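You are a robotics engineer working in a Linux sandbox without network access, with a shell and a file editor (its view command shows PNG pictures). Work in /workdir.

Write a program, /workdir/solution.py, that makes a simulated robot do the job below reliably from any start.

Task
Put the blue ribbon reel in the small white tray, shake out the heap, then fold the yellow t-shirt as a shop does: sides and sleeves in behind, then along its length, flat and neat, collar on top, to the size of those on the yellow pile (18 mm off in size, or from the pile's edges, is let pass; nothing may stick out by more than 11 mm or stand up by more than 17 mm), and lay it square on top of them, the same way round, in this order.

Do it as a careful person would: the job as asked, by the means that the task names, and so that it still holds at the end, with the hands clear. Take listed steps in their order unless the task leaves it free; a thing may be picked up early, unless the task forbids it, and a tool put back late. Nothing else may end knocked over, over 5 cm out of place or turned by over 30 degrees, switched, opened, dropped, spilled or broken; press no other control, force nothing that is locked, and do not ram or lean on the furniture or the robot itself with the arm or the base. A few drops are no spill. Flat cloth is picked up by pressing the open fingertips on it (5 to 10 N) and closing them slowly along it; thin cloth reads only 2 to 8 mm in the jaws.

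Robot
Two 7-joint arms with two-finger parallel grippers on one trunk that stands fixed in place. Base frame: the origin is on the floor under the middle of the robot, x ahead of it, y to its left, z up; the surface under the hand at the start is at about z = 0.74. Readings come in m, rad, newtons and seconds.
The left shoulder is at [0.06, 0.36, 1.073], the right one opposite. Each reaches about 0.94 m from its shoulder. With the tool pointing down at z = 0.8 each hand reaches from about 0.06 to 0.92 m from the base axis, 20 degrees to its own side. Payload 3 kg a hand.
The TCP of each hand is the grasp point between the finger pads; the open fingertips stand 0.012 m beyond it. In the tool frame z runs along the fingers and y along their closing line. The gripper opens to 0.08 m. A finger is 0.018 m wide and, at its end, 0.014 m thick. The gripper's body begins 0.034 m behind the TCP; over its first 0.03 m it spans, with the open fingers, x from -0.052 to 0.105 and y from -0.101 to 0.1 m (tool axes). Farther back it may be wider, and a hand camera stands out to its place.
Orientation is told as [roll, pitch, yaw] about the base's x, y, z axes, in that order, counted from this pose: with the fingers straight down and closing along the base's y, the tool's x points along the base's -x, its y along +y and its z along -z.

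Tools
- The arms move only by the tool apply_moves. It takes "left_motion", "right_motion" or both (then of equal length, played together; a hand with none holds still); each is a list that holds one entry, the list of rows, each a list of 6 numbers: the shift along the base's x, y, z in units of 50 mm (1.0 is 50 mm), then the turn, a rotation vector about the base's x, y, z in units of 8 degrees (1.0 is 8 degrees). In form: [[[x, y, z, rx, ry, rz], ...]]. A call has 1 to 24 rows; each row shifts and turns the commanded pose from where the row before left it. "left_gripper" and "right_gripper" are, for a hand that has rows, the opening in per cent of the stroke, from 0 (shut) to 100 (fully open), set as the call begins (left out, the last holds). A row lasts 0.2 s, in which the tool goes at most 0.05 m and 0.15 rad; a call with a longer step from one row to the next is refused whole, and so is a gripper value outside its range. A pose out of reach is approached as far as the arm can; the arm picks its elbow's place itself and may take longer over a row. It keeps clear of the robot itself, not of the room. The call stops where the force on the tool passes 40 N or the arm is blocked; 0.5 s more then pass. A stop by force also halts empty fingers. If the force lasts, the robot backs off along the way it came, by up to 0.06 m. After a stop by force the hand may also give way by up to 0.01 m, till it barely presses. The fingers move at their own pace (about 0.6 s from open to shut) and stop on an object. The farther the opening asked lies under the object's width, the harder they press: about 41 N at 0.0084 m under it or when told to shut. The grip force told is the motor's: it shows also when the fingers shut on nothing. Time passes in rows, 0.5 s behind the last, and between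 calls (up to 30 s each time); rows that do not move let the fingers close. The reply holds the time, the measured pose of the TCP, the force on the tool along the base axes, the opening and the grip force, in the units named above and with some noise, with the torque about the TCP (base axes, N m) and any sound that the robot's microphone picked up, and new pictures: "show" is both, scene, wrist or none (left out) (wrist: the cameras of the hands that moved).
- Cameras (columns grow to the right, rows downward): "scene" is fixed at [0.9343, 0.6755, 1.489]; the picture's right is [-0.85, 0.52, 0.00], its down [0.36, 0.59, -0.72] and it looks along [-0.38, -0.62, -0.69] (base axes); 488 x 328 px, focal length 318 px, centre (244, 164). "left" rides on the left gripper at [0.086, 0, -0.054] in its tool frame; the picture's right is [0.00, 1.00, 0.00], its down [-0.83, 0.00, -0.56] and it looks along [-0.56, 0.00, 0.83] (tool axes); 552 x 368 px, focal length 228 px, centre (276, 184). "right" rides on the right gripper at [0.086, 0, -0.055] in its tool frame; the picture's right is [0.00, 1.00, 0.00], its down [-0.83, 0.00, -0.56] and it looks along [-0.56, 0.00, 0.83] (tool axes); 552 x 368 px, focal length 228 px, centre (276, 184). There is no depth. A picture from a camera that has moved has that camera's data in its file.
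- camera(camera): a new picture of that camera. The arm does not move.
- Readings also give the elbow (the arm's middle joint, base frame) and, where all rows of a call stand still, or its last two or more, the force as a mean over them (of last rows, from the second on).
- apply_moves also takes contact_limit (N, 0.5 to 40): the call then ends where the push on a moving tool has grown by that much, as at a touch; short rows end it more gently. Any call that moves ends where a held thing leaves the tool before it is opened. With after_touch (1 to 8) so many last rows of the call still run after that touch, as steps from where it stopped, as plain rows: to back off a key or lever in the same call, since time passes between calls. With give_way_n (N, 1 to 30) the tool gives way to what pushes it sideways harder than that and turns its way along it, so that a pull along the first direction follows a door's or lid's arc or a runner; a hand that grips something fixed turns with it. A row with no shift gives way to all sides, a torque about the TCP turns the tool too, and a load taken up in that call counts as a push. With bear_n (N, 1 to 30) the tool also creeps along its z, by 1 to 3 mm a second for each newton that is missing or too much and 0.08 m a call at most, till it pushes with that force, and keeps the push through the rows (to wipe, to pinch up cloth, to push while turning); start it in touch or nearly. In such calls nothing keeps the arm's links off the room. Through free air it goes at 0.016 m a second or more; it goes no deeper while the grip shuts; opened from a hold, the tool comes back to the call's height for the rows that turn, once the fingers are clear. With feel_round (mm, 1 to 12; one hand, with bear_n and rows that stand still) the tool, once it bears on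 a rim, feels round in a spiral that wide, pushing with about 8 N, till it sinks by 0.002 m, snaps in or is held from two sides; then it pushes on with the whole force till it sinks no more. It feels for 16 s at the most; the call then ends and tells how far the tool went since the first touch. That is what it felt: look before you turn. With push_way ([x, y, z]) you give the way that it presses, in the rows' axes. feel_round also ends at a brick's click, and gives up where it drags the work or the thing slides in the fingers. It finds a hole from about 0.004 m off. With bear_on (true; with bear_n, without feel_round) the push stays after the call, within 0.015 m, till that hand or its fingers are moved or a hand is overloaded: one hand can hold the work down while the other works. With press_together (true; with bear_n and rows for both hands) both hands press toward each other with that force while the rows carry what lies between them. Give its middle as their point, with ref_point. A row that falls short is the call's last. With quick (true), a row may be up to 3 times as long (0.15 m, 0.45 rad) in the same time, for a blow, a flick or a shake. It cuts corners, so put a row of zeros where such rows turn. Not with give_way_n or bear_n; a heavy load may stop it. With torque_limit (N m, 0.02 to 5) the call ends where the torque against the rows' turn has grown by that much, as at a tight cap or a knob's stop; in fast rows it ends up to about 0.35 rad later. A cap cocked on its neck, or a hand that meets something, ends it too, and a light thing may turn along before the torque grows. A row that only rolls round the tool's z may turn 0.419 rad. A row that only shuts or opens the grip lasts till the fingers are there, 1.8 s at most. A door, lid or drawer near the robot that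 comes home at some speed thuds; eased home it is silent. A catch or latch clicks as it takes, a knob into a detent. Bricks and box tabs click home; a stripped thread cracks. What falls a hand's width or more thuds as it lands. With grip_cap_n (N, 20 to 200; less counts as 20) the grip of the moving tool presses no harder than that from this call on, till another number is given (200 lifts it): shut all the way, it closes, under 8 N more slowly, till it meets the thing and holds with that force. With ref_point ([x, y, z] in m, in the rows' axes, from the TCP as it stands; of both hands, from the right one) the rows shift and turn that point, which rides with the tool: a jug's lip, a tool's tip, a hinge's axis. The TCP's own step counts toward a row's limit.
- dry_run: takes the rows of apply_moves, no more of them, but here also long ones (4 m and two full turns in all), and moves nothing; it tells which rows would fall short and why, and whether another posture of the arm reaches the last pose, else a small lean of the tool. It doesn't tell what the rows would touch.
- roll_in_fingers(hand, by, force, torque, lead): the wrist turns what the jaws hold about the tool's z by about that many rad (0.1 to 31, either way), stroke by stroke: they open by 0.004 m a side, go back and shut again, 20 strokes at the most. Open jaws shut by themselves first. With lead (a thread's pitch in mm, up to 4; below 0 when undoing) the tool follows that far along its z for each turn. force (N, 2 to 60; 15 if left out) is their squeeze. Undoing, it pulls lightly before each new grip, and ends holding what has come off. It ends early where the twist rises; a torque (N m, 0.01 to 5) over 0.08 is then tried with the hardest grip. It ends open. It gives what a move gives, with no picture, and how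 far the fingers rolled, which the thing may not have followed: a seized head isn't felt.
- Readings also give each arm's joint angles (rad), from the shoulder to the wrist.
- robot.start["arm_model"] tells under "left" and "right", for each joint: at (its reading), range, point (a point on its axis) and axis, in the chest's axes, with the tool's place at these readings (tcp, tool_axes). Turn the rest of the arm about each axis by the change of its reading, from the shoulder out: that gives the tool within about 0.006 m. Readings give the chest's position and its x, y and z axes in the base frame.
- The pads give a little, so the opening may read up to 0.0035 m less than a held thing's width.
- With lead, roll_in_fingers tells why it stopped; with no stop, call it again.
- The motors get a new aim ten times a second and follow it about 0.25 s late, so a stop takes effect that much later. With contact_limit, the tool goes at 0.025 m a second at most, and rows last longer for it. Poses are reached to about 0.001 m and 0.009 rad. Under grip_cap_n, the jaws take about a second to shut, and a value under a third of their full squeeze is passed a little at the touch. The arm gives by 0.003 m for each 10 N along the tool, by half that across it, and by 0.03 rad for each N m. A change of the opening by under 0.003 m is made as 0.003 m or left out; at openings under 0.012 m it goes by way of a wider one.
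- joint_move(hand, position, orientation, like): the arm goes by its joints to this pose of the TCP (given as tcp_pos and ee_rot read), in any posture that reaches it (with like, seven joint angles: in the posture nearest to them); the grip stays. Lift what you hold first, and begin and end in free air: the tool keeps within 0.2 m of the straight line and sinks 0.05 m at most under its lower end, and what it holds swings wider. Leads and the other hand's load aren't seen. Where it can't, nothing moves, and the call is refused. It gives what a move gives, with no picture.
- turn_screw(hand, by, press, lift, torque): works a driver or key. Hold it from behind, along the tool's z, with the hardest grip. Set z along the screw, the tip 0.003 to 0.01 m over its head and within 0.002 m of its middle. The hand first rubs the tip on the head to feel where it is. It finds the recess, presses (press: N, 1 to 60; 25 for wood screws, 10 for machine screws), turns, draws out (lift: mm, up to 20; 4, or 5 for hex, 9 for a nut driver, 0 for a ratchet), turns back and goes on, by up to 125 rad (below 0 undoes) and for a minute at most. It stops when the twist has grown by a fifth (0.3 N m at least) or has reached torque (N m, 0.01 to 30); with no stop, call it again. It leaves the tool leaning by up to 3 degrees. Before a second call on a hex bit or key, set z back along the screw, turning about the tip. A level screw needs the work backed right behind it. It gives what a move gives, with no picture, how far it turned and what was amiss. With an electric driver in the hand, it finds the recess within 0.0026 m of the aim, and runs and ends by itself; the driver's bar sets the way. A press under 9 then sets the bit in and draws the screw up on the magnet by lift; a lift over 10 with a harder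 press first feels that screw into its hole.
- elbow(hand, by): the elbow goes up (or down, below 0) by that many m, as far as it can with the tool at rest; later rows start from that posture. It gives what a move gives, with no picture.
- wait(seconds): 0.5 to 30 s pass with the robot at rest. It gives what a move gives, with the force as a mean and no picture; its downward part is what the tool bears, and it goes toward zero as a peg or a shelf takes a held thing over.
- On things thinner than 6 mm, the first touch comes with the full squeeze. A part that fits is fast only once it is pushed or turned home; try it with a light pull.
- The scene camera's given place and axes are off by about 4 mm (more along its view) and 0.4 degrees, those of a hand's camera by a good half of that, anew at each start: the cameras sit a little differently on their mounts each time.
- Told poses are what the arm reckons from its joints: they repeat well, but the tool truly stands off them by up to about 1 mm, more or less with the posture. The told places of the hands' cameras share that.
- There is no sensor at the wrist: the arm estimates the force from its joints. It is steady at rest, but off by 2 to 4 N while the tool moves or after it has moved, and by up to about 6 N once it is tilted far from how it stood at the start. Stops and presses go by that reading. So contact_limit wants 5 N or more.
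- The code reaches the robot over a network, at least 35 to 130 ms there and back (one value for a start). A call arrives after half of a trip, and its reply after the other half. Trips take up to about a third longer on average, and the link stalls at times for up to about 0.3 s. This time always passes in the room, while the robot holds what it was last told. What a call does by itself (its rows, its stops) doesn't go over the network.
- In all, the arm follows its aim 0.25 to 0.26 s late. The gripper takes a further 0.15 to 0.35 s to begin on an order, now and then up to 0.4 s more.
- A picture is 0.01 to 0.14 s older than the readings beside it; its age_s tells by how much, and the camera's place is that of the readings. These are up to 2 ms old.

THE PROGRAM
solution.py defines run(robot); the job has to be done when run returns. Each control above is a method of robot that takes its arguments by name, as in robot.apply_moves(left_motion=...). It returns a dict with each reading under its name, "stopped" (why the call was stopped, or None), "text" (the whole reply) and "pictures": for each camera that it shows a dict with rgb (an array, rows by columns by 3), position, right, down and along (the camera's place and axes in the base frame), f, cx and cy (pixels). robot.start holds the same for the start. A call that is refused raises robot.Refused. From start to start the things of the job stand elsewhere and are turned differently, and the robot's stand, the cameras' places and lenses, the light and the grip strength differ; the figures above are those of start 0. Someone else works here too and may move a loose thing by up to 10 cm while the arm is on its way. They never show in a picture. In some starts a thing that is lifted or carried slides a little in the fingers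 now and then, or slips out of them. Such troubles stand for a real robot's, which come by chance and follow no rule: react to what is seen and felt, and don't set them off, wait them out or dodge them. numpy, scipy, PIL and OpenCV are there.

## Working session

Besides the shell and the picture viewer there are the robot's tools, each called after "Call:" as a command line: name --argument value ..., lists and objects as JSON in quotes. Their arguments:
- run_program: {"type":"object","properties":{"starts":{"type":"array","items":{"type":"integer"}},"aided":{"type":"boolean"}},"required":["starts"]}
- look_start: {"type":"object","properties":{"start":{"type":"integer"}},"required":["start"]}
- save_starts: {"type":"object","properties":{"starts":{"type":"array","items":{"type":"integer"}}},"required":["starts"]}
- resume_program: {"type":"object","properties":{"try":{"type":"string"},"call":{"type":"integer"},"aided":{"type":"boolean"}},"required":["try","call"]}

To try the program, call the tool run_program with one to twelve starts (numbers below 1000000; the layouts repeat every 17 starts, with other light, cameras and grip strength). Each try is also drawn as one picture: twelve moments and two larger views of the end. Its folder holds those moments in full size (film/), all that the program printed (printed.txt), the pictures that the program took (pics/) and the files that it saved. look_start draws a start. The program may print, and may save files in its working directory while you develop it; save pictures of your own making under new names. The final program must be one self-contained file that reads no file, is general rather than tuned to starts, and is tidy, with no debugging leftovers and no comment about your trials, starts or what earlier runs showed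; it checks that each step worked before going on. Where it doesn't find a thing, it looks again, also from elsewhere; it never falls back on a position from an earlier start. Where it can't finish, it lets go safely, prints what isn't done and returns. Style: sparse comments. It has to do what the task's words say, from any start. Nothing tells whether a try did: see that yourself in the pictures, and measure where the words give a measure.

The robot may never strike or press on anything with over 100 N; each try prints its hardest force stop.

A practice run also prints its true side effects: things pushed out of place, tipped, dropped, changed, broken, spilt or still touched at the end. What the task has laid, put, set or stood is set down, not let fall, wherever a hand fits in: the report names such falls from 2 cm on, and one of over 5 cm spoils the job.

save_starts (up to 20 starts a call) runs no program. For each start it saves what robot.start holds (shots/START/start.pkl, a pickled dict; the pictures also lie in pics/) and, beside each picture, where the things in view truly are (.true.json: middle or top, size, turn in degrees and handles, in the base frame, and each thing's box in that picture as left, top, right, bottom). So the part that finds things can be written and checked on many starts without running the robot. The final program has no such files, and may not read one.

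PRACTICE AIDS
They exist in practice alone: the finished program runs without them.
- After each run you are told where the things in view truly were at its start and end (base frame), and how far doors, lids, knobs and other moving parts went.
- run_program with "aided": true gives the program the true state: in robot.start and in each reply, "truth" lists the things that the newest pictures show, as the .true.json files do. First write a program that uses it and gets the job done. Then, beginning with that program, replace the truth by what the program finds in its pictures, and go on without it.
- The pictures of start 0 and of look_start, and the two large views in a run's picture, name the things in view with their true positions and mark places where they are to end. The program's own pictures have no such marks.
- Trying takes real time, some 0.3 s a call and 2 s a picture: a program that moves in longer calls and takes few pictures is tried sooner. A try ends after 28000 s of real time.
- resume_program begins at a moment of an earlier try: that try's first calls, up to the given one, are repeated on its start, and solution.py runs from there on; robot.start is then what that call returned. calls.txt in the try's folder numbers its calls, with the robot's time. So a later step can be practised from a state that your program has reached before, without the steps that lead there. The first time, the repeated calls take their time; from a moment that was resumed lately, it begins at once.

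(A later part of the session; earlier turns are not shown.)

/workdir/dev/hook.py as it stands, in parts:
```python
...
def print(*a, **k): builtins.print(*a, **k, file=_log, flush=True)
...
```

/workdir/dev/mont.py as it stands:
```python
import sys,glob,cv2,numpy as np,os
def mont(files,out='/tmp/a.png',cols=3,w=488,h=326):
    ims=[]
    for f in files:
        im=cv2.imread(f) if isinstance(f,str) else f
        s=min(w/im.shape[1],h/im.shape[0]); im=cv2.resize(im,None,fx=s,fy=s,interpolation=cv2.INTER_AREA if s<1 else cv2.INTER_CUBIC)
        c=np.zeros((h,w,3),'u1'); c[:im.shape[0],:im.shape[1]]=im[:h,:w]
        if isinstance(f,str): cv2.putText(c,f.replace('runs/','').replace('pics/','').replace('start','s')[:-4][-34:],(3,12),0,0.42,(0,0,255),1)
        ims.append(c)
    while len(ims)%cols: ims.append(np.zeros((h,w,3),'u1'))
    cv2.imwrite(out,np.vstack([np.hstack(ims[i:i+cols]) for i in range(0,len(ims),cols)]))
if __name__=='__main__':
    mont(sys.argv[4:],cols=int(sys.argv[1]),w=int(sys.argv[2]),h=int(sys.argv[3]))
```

```bash
cd /workdir; ls shots/0 shots/0/pics; python3 - <<'E'
import json,glob
import numpy as np
for s in range(17):
    d={}
    for f in glob.glob(f'shots/{s}/**/*.true.json',recursive=True):
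        j=json.load(open(f))
        for t in (j if isinstance(j,list) else j.get('things',j.get('truth',[]))):
            d.setdefault(t['name'],t)
    print(s)
    for k,t in d.items():
        print('   ',k,{a:b for a,b in t.items() if a in('centre','middle','top','yaw','turn','size')})
E
```

```text
shots/0:
pics
start.pkl

shots/0/pics:
000_left.json
000_left.png
000_left.true.json
000_right.json
000_right.png
000_right.true.json
000_scene.json
000_scene.png
000_scene.true.json
0
    blue ribbon reel {'centre': [0.455, 0.069, 0.8], 'size': [0.05, 0.05, 0.022], 'yaw': -93.0}
    small white tray {'top': [0.671, -0.472, 0.744], 'size': [0.11, 0.11], 'yaw': -53.0}
    yellow t-shirt {'centre': [0.749, 0.419, 0.775]}
    folded yellow t-shirt {'centre': [0.521, 0.065, 0.779], 'size': [0.215, 0.244, 0.021], 'yaw': -93.0}
    grey pile mat {'centre': [0.525, 0.065, 0.744], 'size': [0.25, 0.3, 0.008], 'yaw': -93.0}
1
    blue ribbon reel {'centre': [0.514, 0.015, 0.8], 'size': [0.05, 0.05, 0.022], 'yaw': -76.0}
    small white tray {'top': [0.73, -0.496, 0.744], 'size': [0.11, 0.11], 'yaw': -74.0}
    yellow t-shirt {'centre': [0.808, 0.372, 0.775]}
    folded yellow t-shirt {'centre': [0.578, 0.032, 0.779], 'size': [0.215, 0.244, 0.021], 'yaw': -75.0}
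    grey pile mat {'centre': [0.582, 0.033, 0.744], 'size': [0.25, 0.3, 0.008], 'yaw': -76.0}
2
    blue ribbon reel {'centre': [0.41, 0.139, 0.8], 'size': [0.05, 0.05, 0.022], 'yaw': -88.0}
    small white tray {'top': [0.651, -0.435, 0.744], 'size': [0.11, 0.11], 'yaw': -114.0}
    yellow t-shirt {'centre': [0.602, 0.465, 0.775]}
    folded yellow t-shirt {'centre': [0.476, 0.141, 0.779], 'size': [0.215, 0.244, 0.021], 'yaw': -87.0}
    grey pile mat {'centre': [0.48, 0.142, 0.744], 'size': [0.25, 0.3, 0.008], 'yaw': -88.0}
3
    blue ribbon reel {'centre': [0.402, -0.228, 0.8], 'size': [0.05, 0.05, 0.022], 'yaw': -72.0}
    small white tray {'top': [0.639, -0.71, 0.744], 'size': [0.11, 0.11], 'yaw': -63.0}
    yellow t-shirt {'centre': [0.707, 0.171, 0.775]}
    folded yellow t-shirt {'centre': [0.465, -0.207, 0.779], 'size': [0.215, 0.244, 0.021], 'yaw': -71.0}
    grey pile mat {'centre': [0.468, -0.206, 0.744], 'size': [0.25, 0.3, 0.008], 'yaw': -72.0}
4
    blue ribbon reel {'centre': [0.458, 0.072, 0.8], 'size': [0.05, 0.05, 0.022], 'yaw': -78.0}
    small white tray {'top': [0.685, -0.465, 0.744], 'size': [0.11, 0.11], 'yaw': -69.0}
    yellow t-shirt {'centre': [0.758, 0.426, 0.775]}
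    folded yellow t-shirt {'centre': [0.523, 0.085, 0.779], 'size': [0.215, 0.244, 0.021], 'yaw': -77.0}
    grey pile mat {'centre': [0.526, 0.087, 0.744], 'size': [0.25, 0.3, 0.008], 'yaw': -78.0}
5
    blue ribbon reel {'centre': [0.486, 0.138, 0.8], 'size': [0.05, 0.05, 0.022], 'yaw': -97.0}
    small white tray {'top': [0.685, -0.526, 0.744], 'size': [0.11, 0.11], 'yaw': -61.0}
    yellow t-shirt {'centre': [0.742, 0.422, 0.775]}
    folded yellow t-shirt {'centre': [0.552, 0.129, 0.779], 'size': [0.215, 0.244, 0.021], 'yaw': -97.0}
    grey pile mat {'centre': [0.556, 0.129, 0.744], 'size': [0.25, 0.3, 0.008], 'yaw': -97.0}
6
    blue ribbon reel {'centre': [0.467, 0.222, 0.8], 'size': [0.05, 0.05, 0.022], 'yaw': -90.0}
    small white tray {'top': [0.715, -0.345, 0.744], 'size': [0.11, 0.11], 'yaw': -95.0}
    yellow t-shirt {'centre': [0.745, 0.526, 0.775]}
    folded yellow t-shirt {'centre': [0.533, 0.222, 0.779], 'size': [0.215, 0.244, 0.021], 'yaw': -89.0}
    grey pile mat {'centre': [0.537, 0.222, 0.744], 'size': [0.25, 0.3, 0.008], 'yaw': -90.0}
7
    blue ribbon reel {'centre': [0.514, 0.095, 0.8], 'size': [0.05, 0.05, 0.022], 'yaw': -100.0}
    small white tray {'top': [0.758, -0.529, 0.744], 'size': [0.11, 0.11], 'yaw': -93.0}
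    yellow t-shirt {'centre': [0.722, 0.375, 0.775]}
    folded yellow t-shirt {'centre': [0.579, 0.083, 0.779], 'size': [0.215, 0.244, 0.021], 'yaw': -99.0}
    grey pile mat {'centre': [0.583, 0.083, 0.744], 'size': [0.25, 0.3, 0.008], 'yaw': -100.0}
8
    blue ribbon reel {'centre': [0.399, 0.192, 0.8], 'size': [0.05, 0.05, 0.022], 'yaw': -99.0}
    small white tray {'top': [0.64, -0.453, 0.744], 'size': [0.11, 0.11], 'yaw': -75.0}
    yellow t-shirt {'centre': [0.701, 0.466, 0.775]}
    folded yellow t-shirt {'centre': [0.465, 0.182, 0.779], 'size': [0.215, 0.244, 0.021], 'yaw': -98.0}
    grey pile mat {'centre': [0.469, 0.182, 0.744], 'size': [0.25, 0.3, 0.008], 'yaw': -99.0}
9
    blue ribbon reel {'centre': [0.393, 0.111, 0.8], 'size': [0.05, 0.05, 0.022], 'yaw': -94.0}
    small white tray {'top': [0.628, -0.473, 0.744], 'size': [0.11, 0.11], 'yaw': -113.0}
    yellow t-shirt {'centre': [0.504, -0.203, 0.776]}
    folded yellow t-shirt {'centre': [0.459, 0.105, 0.779], 'size': [0.215, 0.244, 0.021], 'yaw': -94.0}
    grey pile mat {'centre': [0.463, 0.105, 0.744], 'size': [0.25, 0.3, 0.008], 'yaw': -94.0}
    blue linen napkin {'centre': [0.627, -0.76, 0.76]}
10
    blue ribbon reel {'centre': [0.557, 0.052, 0.8], 'size': [0.05, 0.05, 0.022], 'yaw': -113.0}
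    small white tray {'top': [0.715, -0.567, 0.744], 'size': [0.11, 0.11], 'yaw': -56.0}
    yellow t-shirt {'centre': [0.794, 0.329, 0.775]}
    folded yellow t-shirt {'centre': [0.618, 0.026, 0.779], 'size': [0.215, 0.244, 0.021], 'yaw': -112.0}
    grey pile mat {'centre': [0.621, 0.025, 0.744], 'size': [0.25, 0.3, 0.008], 'yaw': -113.0}
11
    blue ribbon reel {'centre': [0.542, 0.105, 0.8], 'size': [0.05, 0.05, 0.022], 'yaw': -100.0}
    small white tray {'top': [0.741, -0.538, 0.744], 'size': [0.11, 0.11], 'yaw': -85.0}
    yellow t-shirt {'centre': [0.794, 0.368, 0.775]}
    folded yellow t-shirt {'centre': [0.607, 0.093, 0.779], 'size': [0.215, 0.244, 0.021], 'yaw': -99.0}
    grey pile mat {'centre': [0.611, 0.093, 0.744], 'size': [0.25, 0.3, 0.008], 'yaw': -100.0}
12
    blue ribbon reel {'centre': [0.543, 0.075, 0.8], 'size': [0.05, 0.05, 0.022], 'yaw': -71.0}
    small white tray {'top': [0.768, -0.56, 0.744], 'size': [0.11, 0.11], 'yaw': -106.0}
    yellow t-shirt {'centre': [0.654, -0.253, 0.776]}
    folded yellow t-shirt {'centre': [0.606, 0.095, 0.779], 'size': [0.215, 0.244, 0.021], 'yaw': -71.0}
    grey pile mat {'centre': [0.61, 0.097, 0.744], 'size': [0.25, 0.3, 0.008], 'yaw': -71.0}
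13
    blue ribbon reel {'centre': [0.48, 0.21, 0.8], 'size': [0.05, 0.05, 0.022], 'yaw': -98.0}
    small white tray {'top': [0.681, -0.468, 0.744], 'size': [0.11, 0.11], 'yaw': -75.0}
    yellow t-shirt {'centre': [0.746, 0.473, 0.775]}
    folded yellow t-shirt {'centre': [0.546, 0.201, 0.779], 'size': [0.215, 0.244, 0.021], 'yaw': -97.0}
    grey pile mat {'centre': [0.55, 0.201, 0.744], 'size': [0.25, 0.3, 0.008], 'yaw': -98.0}
14
    blue ribbon reel {'centre': [0.478, 0.109, 0.8], 'size': [0.05, 0.05, 0.022], 'yaw': -105.0}
    small white tray {'top': [0.676, -0.526, 0.744], 'size': [0.11, 0.11], 'yaw': -86.0}
    yellow t-shirt {'centre': [0.734, 0.428, 0.775]}
    folded yellow t-shirt {'centre': [0.542, 0.092, 0.779], 'size': [0.215, 0.244, 0.021], 'yaw': -104.0}
    grey pile mat {'centre': [0.546, 0.091, 0.744], 'size': [0.25, 0.3, 0.008], 'yaw': -105.0}
15
    blue ribbon reel {'centre': [0.511, -0.152, 0.8], 'size': [0.05, 0.05, 0.022], 'yaw': -91.0}
    small white tray {'top': [0.725, -0.792, 0.744], 'size': [0.11, 0.11], 'yaw': -70.0}
    yellow t-shirt {'centre': [0.806, 0.17, 0.775]}
    folded yellow t-shirt {'centre': [0.577, -0.153, 0.779], 'size': [0.215, 0.244, 0.021], 'yaw': -90.0}
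    grey pile mat {'centre': [0.581, -0.152, 0.744], 'size': [0.25, 0.3, 0.008], 'yaw': -91.0}
16
    blue ribbon reel {'centre': [0.537, -0.034, 0.8], 'size': [0.05, 0.05, 0.022], 'yaw': -64.0}
    small white tray {'top': [0.728, -0.524, 0.744], 'size': [0.11, 0.11], 'yaw': -120.0}
    yellow t-shirt {'centre': [0.8, 0.366, 0.775]}
    folded yellow t-shirt {'centre': [0.596, -0.005, 0.779], 'size': [0.215, 0.244, 0.021], 'yaw': -63.0}
    grey pile mat {'centre': [0.599, -0.003, 0.744], 'size': [0.25, 0.3, 0.008], 'yaw': -64.0}
```

```bash
cd /workdir; python3 dev/mont.py 3 488 328 shots/{0,3,9,10,12,15,6,2,16}/pics/000_scene.png; cp /tmp/a.png /tmp/b.png; ls runs/028_start9 runs/028_start9/pics runs/024_start9/pics | head -80; cat runs/028_start9/printed.txt | tail -20
```

```text
runs/024_start9/pics:
172_right.json
172_right.png
182_scene.json
182_scene.png
184_scene.json
184_scene.png
186_scene.json
186_scene.png
192_scene.json
192_scene.png

runs/028_start9:
calls.txt
film
film.png
log.txt
pics
printed.txt
solution.py

runs/028_start9/pics:
191_scene.json
191_scene.png
192_right.json
192_right.png
194_scene.json
194_scene.png
195_right.json
195_right.png
197_scene.json
197_scene.png
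198_right.json
198_right.png
204_left.json
204_left.png
206_left.json
206_left.png
```

View /tmp/b.png

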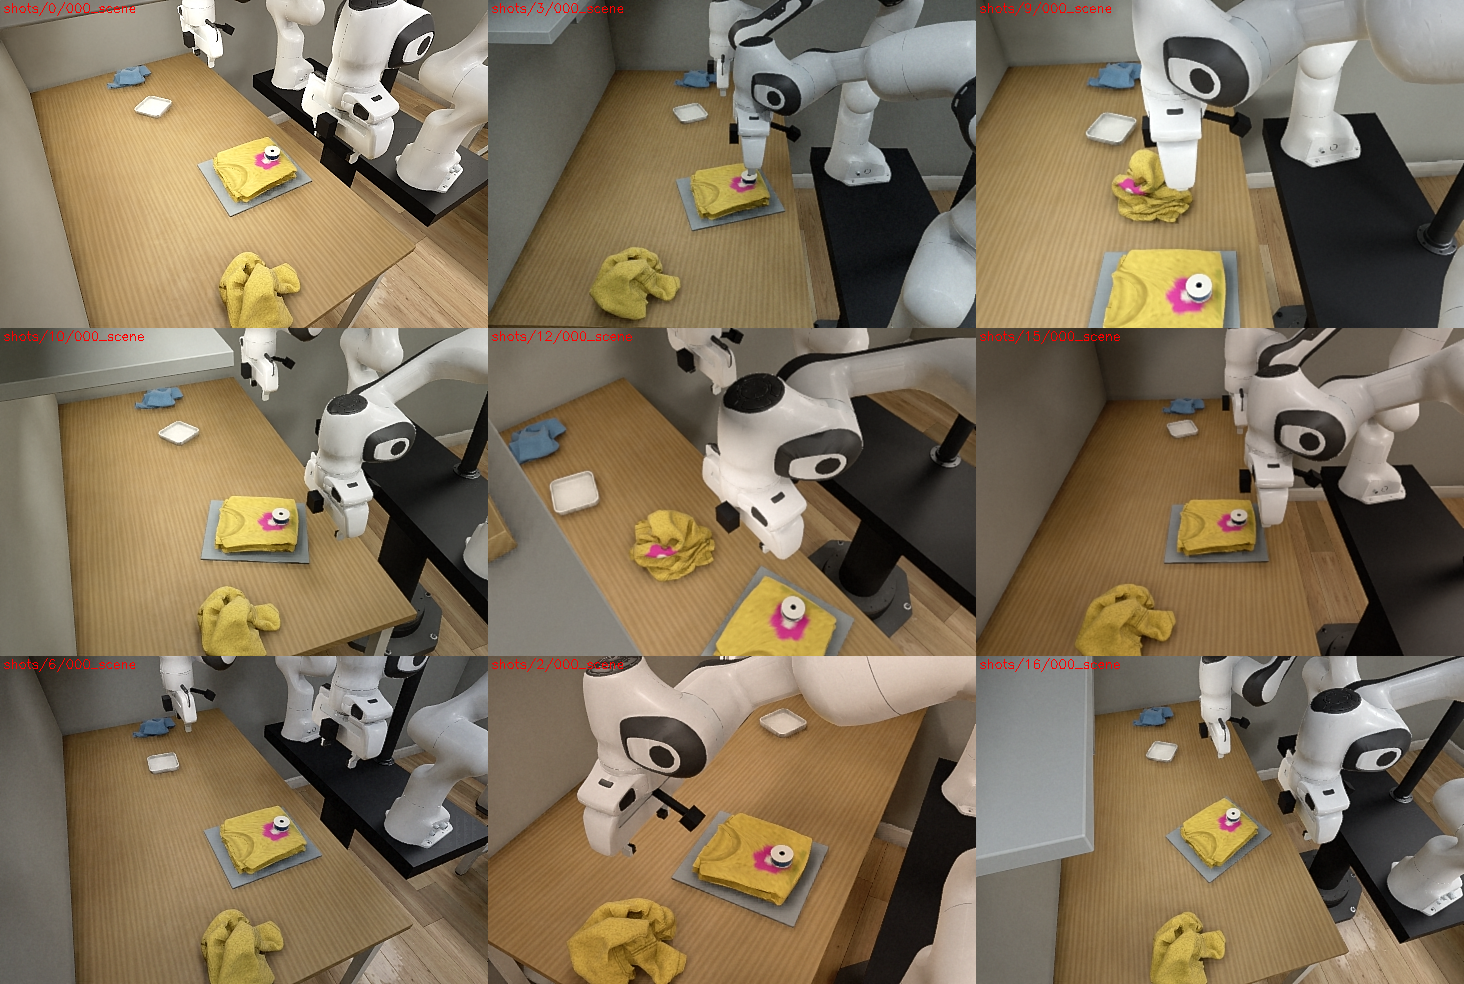

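```bash
cd /workdir; cat dev/e14.py | head -50; cat dev/kin.py; ls runs/015_start*/v*.png runs/019_start9/v*.png runs/020_start9/v*.png runs/013*/v*.png; python3 dev/mont.py 5 390 308 $(ls runs/015_start*/v*.png)
```

```text
def run(robot):
    job = Job(Spy(robot)); arms = job.arms
    try:
        pictures = job.survey(); job.park('left')
        job.look_at_pile('right'); home=job.mat
        job.push_mat('right', job.mat.centre+[0,0.06], job.mat.yaw)
        arms.picture('right'); truth(job, 'pile', ('grey pile mat', 'folded yellow t-shirt'))
    except Trouble as t:
        print('TROUBLE', t); arms.picture('scene'); arms.picture('right'); truth(job, 'pile', ('grey pile mat', 'folded yellow t-shirt'))
import numpy as np, pickle
from scipy.spatial.transform import Rotation as Rot
from scipy.optimize import least_squares
S=pickle.load(open('/workdir/shots/0/start.pkl','rb'))
R0=np.diag([-1.,1,-1])
def rod(a,t):
    K=np.array([[0,-a[2],a[1]],[a[2],0,-a[0]],[-a[1],a[0],0]]); return np.eye(3)+np.sin(t)*K+(1-np.cos(t))*K@K
class Arm:
    def __init__(s,h):
        m=S['arm_model'][h]; s.at=np.array(m['at']); s.lim=np.array(m['range']); s.p=np.array(m['point'])+[0,0,1.073]
        s.a=np.array(m['axis']); s.a/=np.linalg.norm(s.a,axis=1)[:,None]; s.tcp=np.array(m['tcp'])+[0,0,1.073]; s.R=np.array(m['tool_axes']).T
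    def fk(s,q):
        R=np.eye(3);t=np.zeros(3);P=[];A=[]
        for i in range(7):
            P.append(R@s.p[i]+t);A.append(R@s.a[i])
            Q=rod(s.a[i],q[i]-s.at[i]); t=t+R@(s.p[i]-Q@s.p[i]); R=R@Q
        return R@s.tcp+t,R@s.R,np.array(P),np.array(A)
    def ik(s,p,R,q=None,it=150):
        q=s.at.copy() if q is None else q.copy(); Rt=R.as_matrix()@R0
        for k in range(it):
            x,Rc,P,A=s.fk(q); e=np.r_[p-x,0.3*Rot.from_matrix(Rt@Rc.T).as_rotvec()]
            if np.linalg.norm(e)<3e-4: break
            J=np.vstack([np.cross(A,x-P).T,0.3*A.T])
            w=np.clip(np.minimum(q-s.lim[:,0],s.lim[:,1]-q)/0.3,0.02,1)
            g=J.T@e; w=np.where((g>0)==(q<s.lim.mean(1)),1,w)
            dq=w*(J.T@np.linalg.solve((J*w)@J.T+1e-3*np.eye(6),e)); dq*=min(1,0.2/np.abs(dq).max())
            q=np.clip(q+dq,s.lim[:,0]+0.03,s.lim[:,1]-0.03)
        return q,np.linalg.norm(e)
def rpy(r=0,p=0,y=0): return Rot.from_euler('xyz',[r,p,y],degrees=True)
def lean(az,t,yaw=0):
    a=np.radians(az); return Rot.from_rotvec(np.radians(t)*np.array([np.sin(a),-np.cos(a),0]))*rpy(0,0,yaw)
if __name__=='__main__':
    L=Arm('left')
    for z,t in [(0.752,0),(0.752,20),(0.752,35),(0.752,50),(1.0,0),(1.0,35),(1.3,0),(1.3,45),(1.4,60),(1.4,90)]:
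        ok=[]
        for r in np.arange(0.2,1.05,0.02):
            q,e=L.ik(np.array([0.06+r,0.36,z]),lean(0,t))
            if e<1e-3: ok.append(r)
        print(z,t,min(ok),max(ok))
runs/013_start0/v027_heap.png
runs/013_start3/v027_heap.png
runs/013_start9/v027_heap.png
runs/015_start10/v026_heap.png
runs/015_start16/v026_heap.png
runs/015_start16/v045_round0.png
runs/015_start3/v026_heap.png
runs/015_start3/v046_round0.png
runs/015_start3/v062_round1.png
runs/015_start3/v078_round2.png
runs/015_start3/v094_round3.png
runs/015_start9/v030_heap.png
runs/015_start9/v050_round0.png
runs/015_start9/v066_round1.png
runs/015_start9/v082_round2.png
runs/015_start9/v098_round3.png
runs/019_start9/v086_begin.png
runs/019_start9/v100_side1.png
runs/019_start9/v114_side1.png
runs/020_start9/v120_begin.png
runs/020_start9/v135_side2.png
```

View /tmp/a.png

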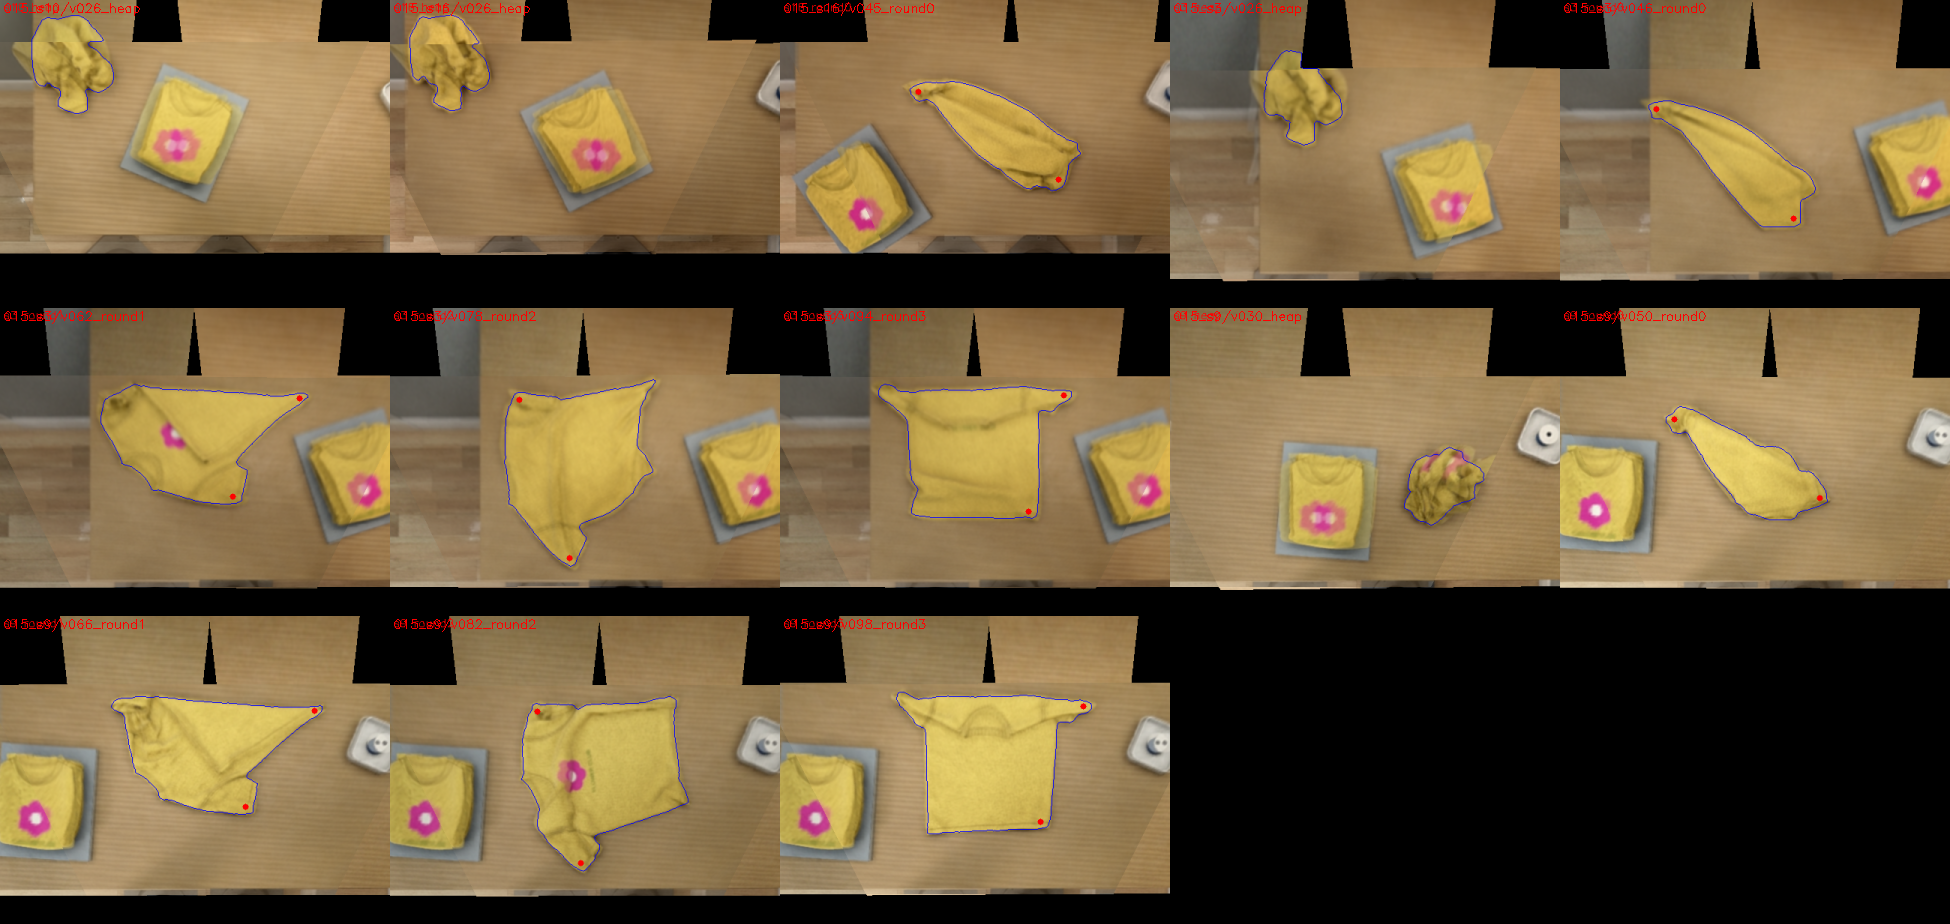

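```bash
cd /workdir; python3 dev/mont.py 3 520 410 runs/019_start9/v*.png runs/020_start9/v*.png runs/025_start9/v*.png; grep -v '^  #' runs/019_start9/log.txt runs/020_start9/log.txt runs/025_start9/log.txt | cut -c1-420; sed -n 1,40p runs/015_start9/log.txt | cut -c1-200; grep -c . runs/015_start9/log.txt; tail -22 runs/015_start9/log.txt | cut -c1-220
```

```text
runs/019_start9/log.txt:TRUE p begin yellow t-shirt {'own_corners': [[0.482, -0.274, 0.751], [0.745, -0.242, 0.751], [0.715, 0.115, 0.757], [0.304, 0.016, 0.741]], 'neck': [0.496, 0.14, 0.742], 'lies_open': 0.77, 'top_z': 0.783, 'centre': [0.566, -0.027, 0.748], 'corners': [[0.306, 0.026, 0.749], [0.473, -0.27, 0.756], [0.76, -0.236, 0.746], [0.732, 0.141, 0.759]]} real 5
runs/019_start9/log.txt:begin Lie(centre=array([ 0.5740258, -0.0609836]), yaw=np.float64(95.045336493494), match=np.float64(0.494949494949495), overlap=np.float64(0.8068499427262313)) pink 594
runs/019_start9/log.txt:[array([0.45128829, 0.10687274]), array([ 0.48351976, -0.25820722])]
runs/019_start9/log.txt:TRUE p side1 yellow t-shirt {'own_corners': [[0.446, -0.266, 0.749], [0.772, -0.203, 0.753], [0.781, 0.17, 0.756], [0.587, 0.09, 0.741]], 'neck': [0.51, 0.188, 0.742], 'lies_open': 0.76, 'top_z': 0.772, 'centre': [0.584, 0.011, 0.746], 'corners': [[0.454, 0.191, 0.754], [0.441, -0.262, 0.756], [0.772, -0.203, 0.753], [0.785, 0.171, 0.75]]} real 217
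runs/019_start9/log.txt:side1 Lie(centre=array([ 0.56620988, -0.00634467]), yaw=np.float64(101.7500586795822), match=np.float64(0.7954545454545454), overlap=np.float64(0.8841455119309989)) pink 1024
runs/019_start9/log.txt:[array([0.63296877, 0.20058648]), array([ 0.7169714 , -0.20326969])]
runs/019_start9/log.txt:TRUE p side1 yellow t-shirt {'own_corners': [[0.398, -0.272, 0.743], [0.636, -0.262, 0.742], [0.551, 0.122, 0.741], [0.294, 0.1, 0.746]], 'neck': [0.555, 0.208, 0.742], 'lies_open': 0.8, 'top_z': 0.764, 'centre': [0.536, -0.009, 0.745], 'corners': [[0.302, 0.109, 0.745], [0.398, -0.272, 0.743], [0.679, -0.264, 0.746], [0.678, 0.188, 0.756]]} real 407
runs/019_start9/log.txt:side1 Lie(centre=array([ 0.56210132, -0.0293284 ]), yaw=np.float64(91.0593751536918), match=np.float64(0.9356060606060606), overlap=np.float64(0.9354582328436747)) pink 1071
runs/019_start9/log.txt:[array([0.45088501, 0.17064956]), array([ 0.45871491, -0.25277806])]
runs/019_start9/log.txt:TROUBLE a pinch came up empty
runs/020_start9/log.txt:TRUE p begin yellow t-shirt {'own_corners': [[0.398, -0.272, 0.743], [0.636, -0.262, 0.742], [0.551, 0.122, 0.741], [0.294, 0.1, 0.746]], 'neck': [0.555, 0.208, 0.742], 'lies_open': 0.8, 'top_z': 0.764, 'centre': [0.536, -0.009, 0.745], 'corners': [[0.302, 0.109, 0.745], [0.398, -0.272, 0.743], [0.679, -0.264, 0.746], [0.678, 0.188, 0.756]]} real 484
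runs/020_start9/log.txt:begin Lie(centre=array([ 0.56244531, -0.02883933]), yaw=np.float64(90.97700127963355), match=np.float64(0.9318181818181818), overlap=np.float64(0.9369591411983788)) pink 1071
runs/020_start9/log.txt:edge [0.11433593 0.11278331]
runs/020_start9/log.txt:[array([0.46626514, 0.17655055]), array([ 0.47203618, -0.25291348])]
runs/020_start9/log.txt:TRUE p side2 yellow t-shirt {'own_corners': [[0.531, -0.272, 0.742], [0.636, -0.262, 0.742], [0.549, 0.122, 0.741], [0.596, 0.108, 0.745]], 'neck': [0.553, 0.21, 0.742], 'lies_open': 0.54, 'top_z': 0.767, 'centre': [0.569, -0.009, 0.747], 'corners': [[0.461, 0.201, 0.746], [0.469, -0.27, 0.745], [0.679, -0.264, 0.746], [0.674, 0.187, 0.758]]} real 604
runs/020_start9/log.txt:side2 Lie(centre=array([ 0.57172642, -0.03038724]), yaw=np.float64(90.7001421523317), match=np.float64(0.9353448275862069), overlap=np.float64(0.9377914205781784)) pink 1026
runs/020_start9/log.txt:Box(centre=array([ 0.57287656, -0.02896403]), yaw=np.float64(90.2616271674633), size=array([0.48965699, 0.22022602])) [0.11425992 0.10652192] [0.09287723 0.09721338]
runs/020_start9/log.txt:TROUBLE the left hand did not arrive
runs/025_start9/log.txt:TRUE p packet yellow t-shirt {'own_corners': [[0.529, -0.136, 0.742], [0.642, -0.116, 0.746], [0.567, -0.149, 0.747], [0.599, -0.166, 0.754]], 'neck': [0.538, -0.083, 0.742], 'lies_open': 0.3, 'top_z': 0.778, 'centre': [0.566, -0.208, 0.753], 'corners': [[0.448, -0.096, 0.748], [0.462, -0.313, 0.758], [0.677, -0.313, 0.75], [0.675, -0.097, 0.752]]} real 244
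runs/025_start9/log.txt:packet Box(centre=array([ 0.56676156, -0.20035458]), yaw=90.77423322200775, size=array([0.26000329, 0.24057264]))
runs/025_start9/log.txt:TRUE p packet yellow t-shirt {'own_corners': [[0.529, -0.136, 0.742], [0.642, -0.116, 0.746], [0.567, -0.149, 0.747], [0.599, -0.166, 0.754]], 'neck': [0.538, -0.083, 0.742], 'lies_open': 0.3, 'top_z': 0.778, 'centre': [0.566, -0.208, 0.753], 'corners': [[0.448, -0.096, 0.748], [0.462, -0.313, 0.758], [0.677, -0.313, 0.75], [0.675, -0.097, 0.752]]} real 256
  #2 t=2.9 {'left_gripper': 100.0, 'right_gripper': 100.0} l [0.45, 0.28, 1.22] [0, 10, 0] F[-0.4, -0.4, -1.2] g0.0800 r [0.45, -0.281, 1.22] [0, 10, 0] F[0.3, -2.3, -0.6] g0.0800  
  #3 camera left
  #4 camera right
0.252 0.534 Box(centre=array([0.46513353, 0.10390292]), yaw=-4.014183044433594, size=array([0.3094495 , 0.26100725])) Box(centre=array([0.45570461, 0.10568308]), yaw=-3.1798324584960938, size=array([0
  #5 t=5.9 {} l [0.42, 0.499, 1.08] [0, 0, 0] F[-0.8, -1.8, -0.6] g0.0800  
  #6 t=8.8 {'right_gripper': 100.0} r [0.392, 0.109, 0.933] [0, 0, 54] F[-0.7, -2.5, 0.2] g0.0800  
  #7 camera right
  #8 t=10.3 {'right_gripper': 100.0} r [0.396, 0.109, 0.854] [0, 0, 55] F[1.9, 0.1, 0.3] g0.0800  
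  #9 camera right
  #10 t=11.4 {'right_gripper': 100.0} r [0.411, 0.092, 0.855] [0, 0, 52] F[0.3, -0.7, -1.0] g0.0800  
  #11 camera right
  #12 t=12.7 {'right_gripper': 100.0} r [0.447, 0.056, 0.854] [0, 0, 47] F[-1.0, -0.3, 1.5] g0.0800  
  #13 camera right
  #14 t=14.2 {} r [0.448, 0.056, 0.804] [0, 0, 47] F[-0.6, 0.4, 0.5] g0.0800  
  #15 t=15.9 {'right_gripper': 0.0} r [0.448, 0.056, 0.804] [0, 0, 47] F[-0.1, 0.2, 1.5] g0.0496  
  #16 t=17.1 {} r [0.448, 0.056, 0.899] [0, 0, 47] F[0.5, -0.4, -1.2] g0.0496  
  #17 t=20.1 {} r [0.629, -0.476, 0.9] [0, 0, -12] F[-0.2, 0.3, 0.6] g0.0496  
  #18 camera right
  #19 t=21.4 {} r [0.63, -0.475, 0.81] [0, 0, -11] F[0.8, 0.6, 1.6] g0.0496  
  #20 camera right
  #21 t=22.6 {} r [0.63, -0.476, 0.771] [0, 0, -11] F[0.5, -0.8, 0.0] g0.0496  
  #22 t=24.2 {'contact_limit': 5} r [0.63, -0.475, 0.758] [0, 0, -11] F[-0.1, 0.0, 0.5] g0.0496 stopped in row 5 (right hand): the force on the tool changed by as much as was asked; the commanded pose
  #23 t=25.4 {'right_gripper': 80.0} r [0.63, -0.475, 0.758] [0, 0, -11] F[-0.3, -0.1, 0.3] g0.0637  
  #24 t=26.9 {} r [0.628, -0.476, 0.919] [0, 0, -11] F[0.9, 1.3, -0.8] g0.0637  
  #25 camera right
  #26 t=30.4 {} r [0.487, 0.103, 1.08] [-1, 10, 0] F[0.3, 1.4, 0.0] g0.0637  
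  #27 camera right
Box(centre=array([0.46385787, 0.10301014]), yaw=-4.085609436035156, size=array([0.30052007, 0.25192957])) Box(centre=array([0.45672484, 0.10129555]), yaw=-2.0454177856445312, size=array([0.22863994, 0
TRUE pile folded yellow t-shirt {'centre': [0.459, 0.105, 0.779], 'yaw': -94.0} real 40
TRUE pile folded yellow t-shirt {'centre': [0.465, 0.103, 0.758], 'yaw': -95.0} real 40
TRUE pile grey pile mat {'centre': [0.463, 0.105, 0.744], 'yaw': -94.0} real 40
  #28 t=33.5 {'left_gripper': 100.0, 'right_gripper': 100.0} l [0.45, 0.352, 1.219] [0, 10, 0] F[-1.9, -0.4, -0.5] g0.0800 r [0.45, -0.15, 1.22] [1, 10, 1] F[-0.5, -1.7, 1.8] g0.0795  
  #29 camera left
  #30 camera right
room 0.3963502367844295 -0.03999999999999998
  #31 t=36.4 {} r [0.42, -0.5, 1.079] [0, 0, 0] F[1.0, 1.5, -0.6] g0.0795  
  #32 t=40.8 {'left_gripper': 70.0} l [0.454, -0.128, 0.782] [0, 0, -51] F[0.3, 0.6, 0.3] g0.0560  
  #33 t=43.6 {'bear_n': 7} l [0.454, -0.128, 0.765] [0, 0, -51] F[0.4, -0.6, 2.0] g0.0560  
  #34 t=45.8 {'bear_n': 7, 'left_gripper': 0.0} l [0.454, -0.129, 0.76] [0, 0, -51] F[-1.4, -1.3, 5.5] g0.0050  
  #35 t=50.1 {} l [0.452, -0.125, 1.378] [-12, -10, 1] F[-0.6, 0.5, -2.9] g0.0045  
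111
  #80 t=170.4 {'left_gripper': 100.0, 'right_gripper': 100.0} l [0.45, 0.16, 1.22] [0, 10, 0] F[0.2, 0.4, -0.7] g0.0800 r [0.45, -0.241, 1.219] [0, 10, 0] F[0.3, 1.0, -1.1] g0.0800  
  #81 camera left
  #82 camera right
TRUE round2 yellow t-shirt {'own_corners': [[0.482, -0.274, 0.751], [0.745, -0.242, 0.751], [0.715, 0.115, 0.757], [0.304, 0.016, 0.741]], 'neck': [0.496, 0.14, 0.742], 'lies_open': 0.77, 'top_z': 0.783, 'centre': [0.566
  #83 t=175.7 {'left_gripper': 55.0, 'right_gripper': 55.0} l [0.725, 0.125, 0.981] [0, 0, -165] F[-0.5, 1.1, -1.0] g0.0440 r [0.321, 0.01, 0.98] [0, 0, 16] F[-3.1, 1.6, 1.3] g0.0440  
  #84 t=177.4 {'left_gripper': 55.0, 'right_gripper': 55.0} l [0.724, 0.126, 0.772] [0, 0, -164] F[0.5, 0.5, -0.7] g0.0440 r [0.322, 0.009, 0.772] [0, 0, 16] F[-0.1, -0.7, -0.5] g0.0440  
  #85 t=179.4 {'bear_n': 7} l [0.724, 0.126, 0.758] [0, 0, -164] F[0.5, -0.9, 2.1] g0.0442 r [0.321, 0.009, 0.757] [0, 0, 16] F[-0.4, 0.6, -0.4] g0.0440  
  #86 t=185.1 {'bear_n': 7, 'left_gripper': 0.0, 'right_gripper': 0.0} l [0.725, 0.125, 0.756] [0, 0, -164] F[-0.6, -1.0, 7.7] g0.0050 r [0.322, 0.01, 0.755] [0, -1, 16] F[0.7, -2.1, 7.2] g0.0070  
  #87 t=188.8 {} l [0.391, 0.166, 1.265] [0, 0, -90] F[-0.1, -0.9, -0.5] g0.0050 r [0.391, -0.245, 1.267] [0, 1, 90] F[-0.9, -0.2, 1.7] g0.0046  
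  #88 t=194.1 {'contact_limit': 7} l [0.391, 0.269, 1.265] [0, 0, -90] F[0.5, -4.9, -1.9] g0.0050 stopped in row 6 (left hand): the force on the tool changed by as much as was asked; the commanded pose now lies on the ro
  #89 t=195.2 {} l [0.391, 0.208, 1.27] [0, 0, -90] F[0.5, -0.7, -0.9] g0.0050 r [0.392, -0.286, 1.27] [0, 0, 90] F[0.3, 2.7, -1.1] g0.0046  
  #90 t=197.8 {'quick': True} l [0.392, 0.207, 1.27] [0, 0, -90] F[-1.3, -2.3, -1.9] g0.0050 r [0.392, -0.286, 1.27] [0, 0, 90] F[-0.3, 2.9, 0.3] g0.0046  
width 0.4921056336343118
  #91 t=199.1 {} l [0.271, 0.206, 1.22] [0, 0, -90] F[0.4, -1.4, -1.5] g0.0050 r [0.271, -0.287, 1.219] [0, 0, 90] F[1.1, 3.1, -0.4] g0.0046  
  #92 t=203.3 {} l [0.73, 0.205, 0.777] [0, 0, -90] F[-0.1, -1.0, -1.2] g0.0050 r [0.731, -0.285, 0.777] [0, 0, 90] F[-0.1, 1.2, 1.7] g0.0046  
  #93 t=205.2 {'left_gripper': 60.0, 'right_gripper': 60.0} l [0.731, 0.206, 0.775] [0, 0, -90] F[0.0, 0.0, -0.8] g0.0482 r [0.731, -0.286, 0.775] [0, 0, 90] F[-1.5, -2.1, -0.2] g0.0483  
  #94 t=206.2 {} l [0.746, 0.206, 0.826] [0, 0, -90] F[-1.0, -0.4, -2.2] g0.0482 r [0.747, -0.287, 0.826] [0, 0, 90] F[-1.8, 0.6, 1.3] g0.0483  
  #95 t=207.8 {'left_gripper': 100.0, 'right_gripper': 100.0} l [0.746, 0.206, 0.88] [0, 0, -90] F[-0.5, 0.2, -1.3] g0.0800 r [0.747, -0.286, 0.88] [0, 0, 90] F[-1.4, 0.0, 0.2] g0.0800  
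  #96 t=211.7 {'left_gripper': 100.0, 'right_gripper': 100.0} l [0.451, 0.16, 1.221] [0, 10, 0] F[-2.0, 0.7, -0.9] g0.0800 r [0.451, -0.24, 1.219] [0, 10, 0] F[0.1, -0.1, 1.5] g0.0800  
  #97 camera left
  #98 camera right
TRUE round3 yellow t-shirt {'own_corners': [[0.417, -0.183, 0.745], [0.395, 0.126, 0.746], [0.771, 0.195, 0.756], [0.724, -0.295, 0.748]], 'neck': [0.659, -0.026, 0.746], 'lies_open': 0.71, 'top_z': 0.778, 'centre': [0.6
```

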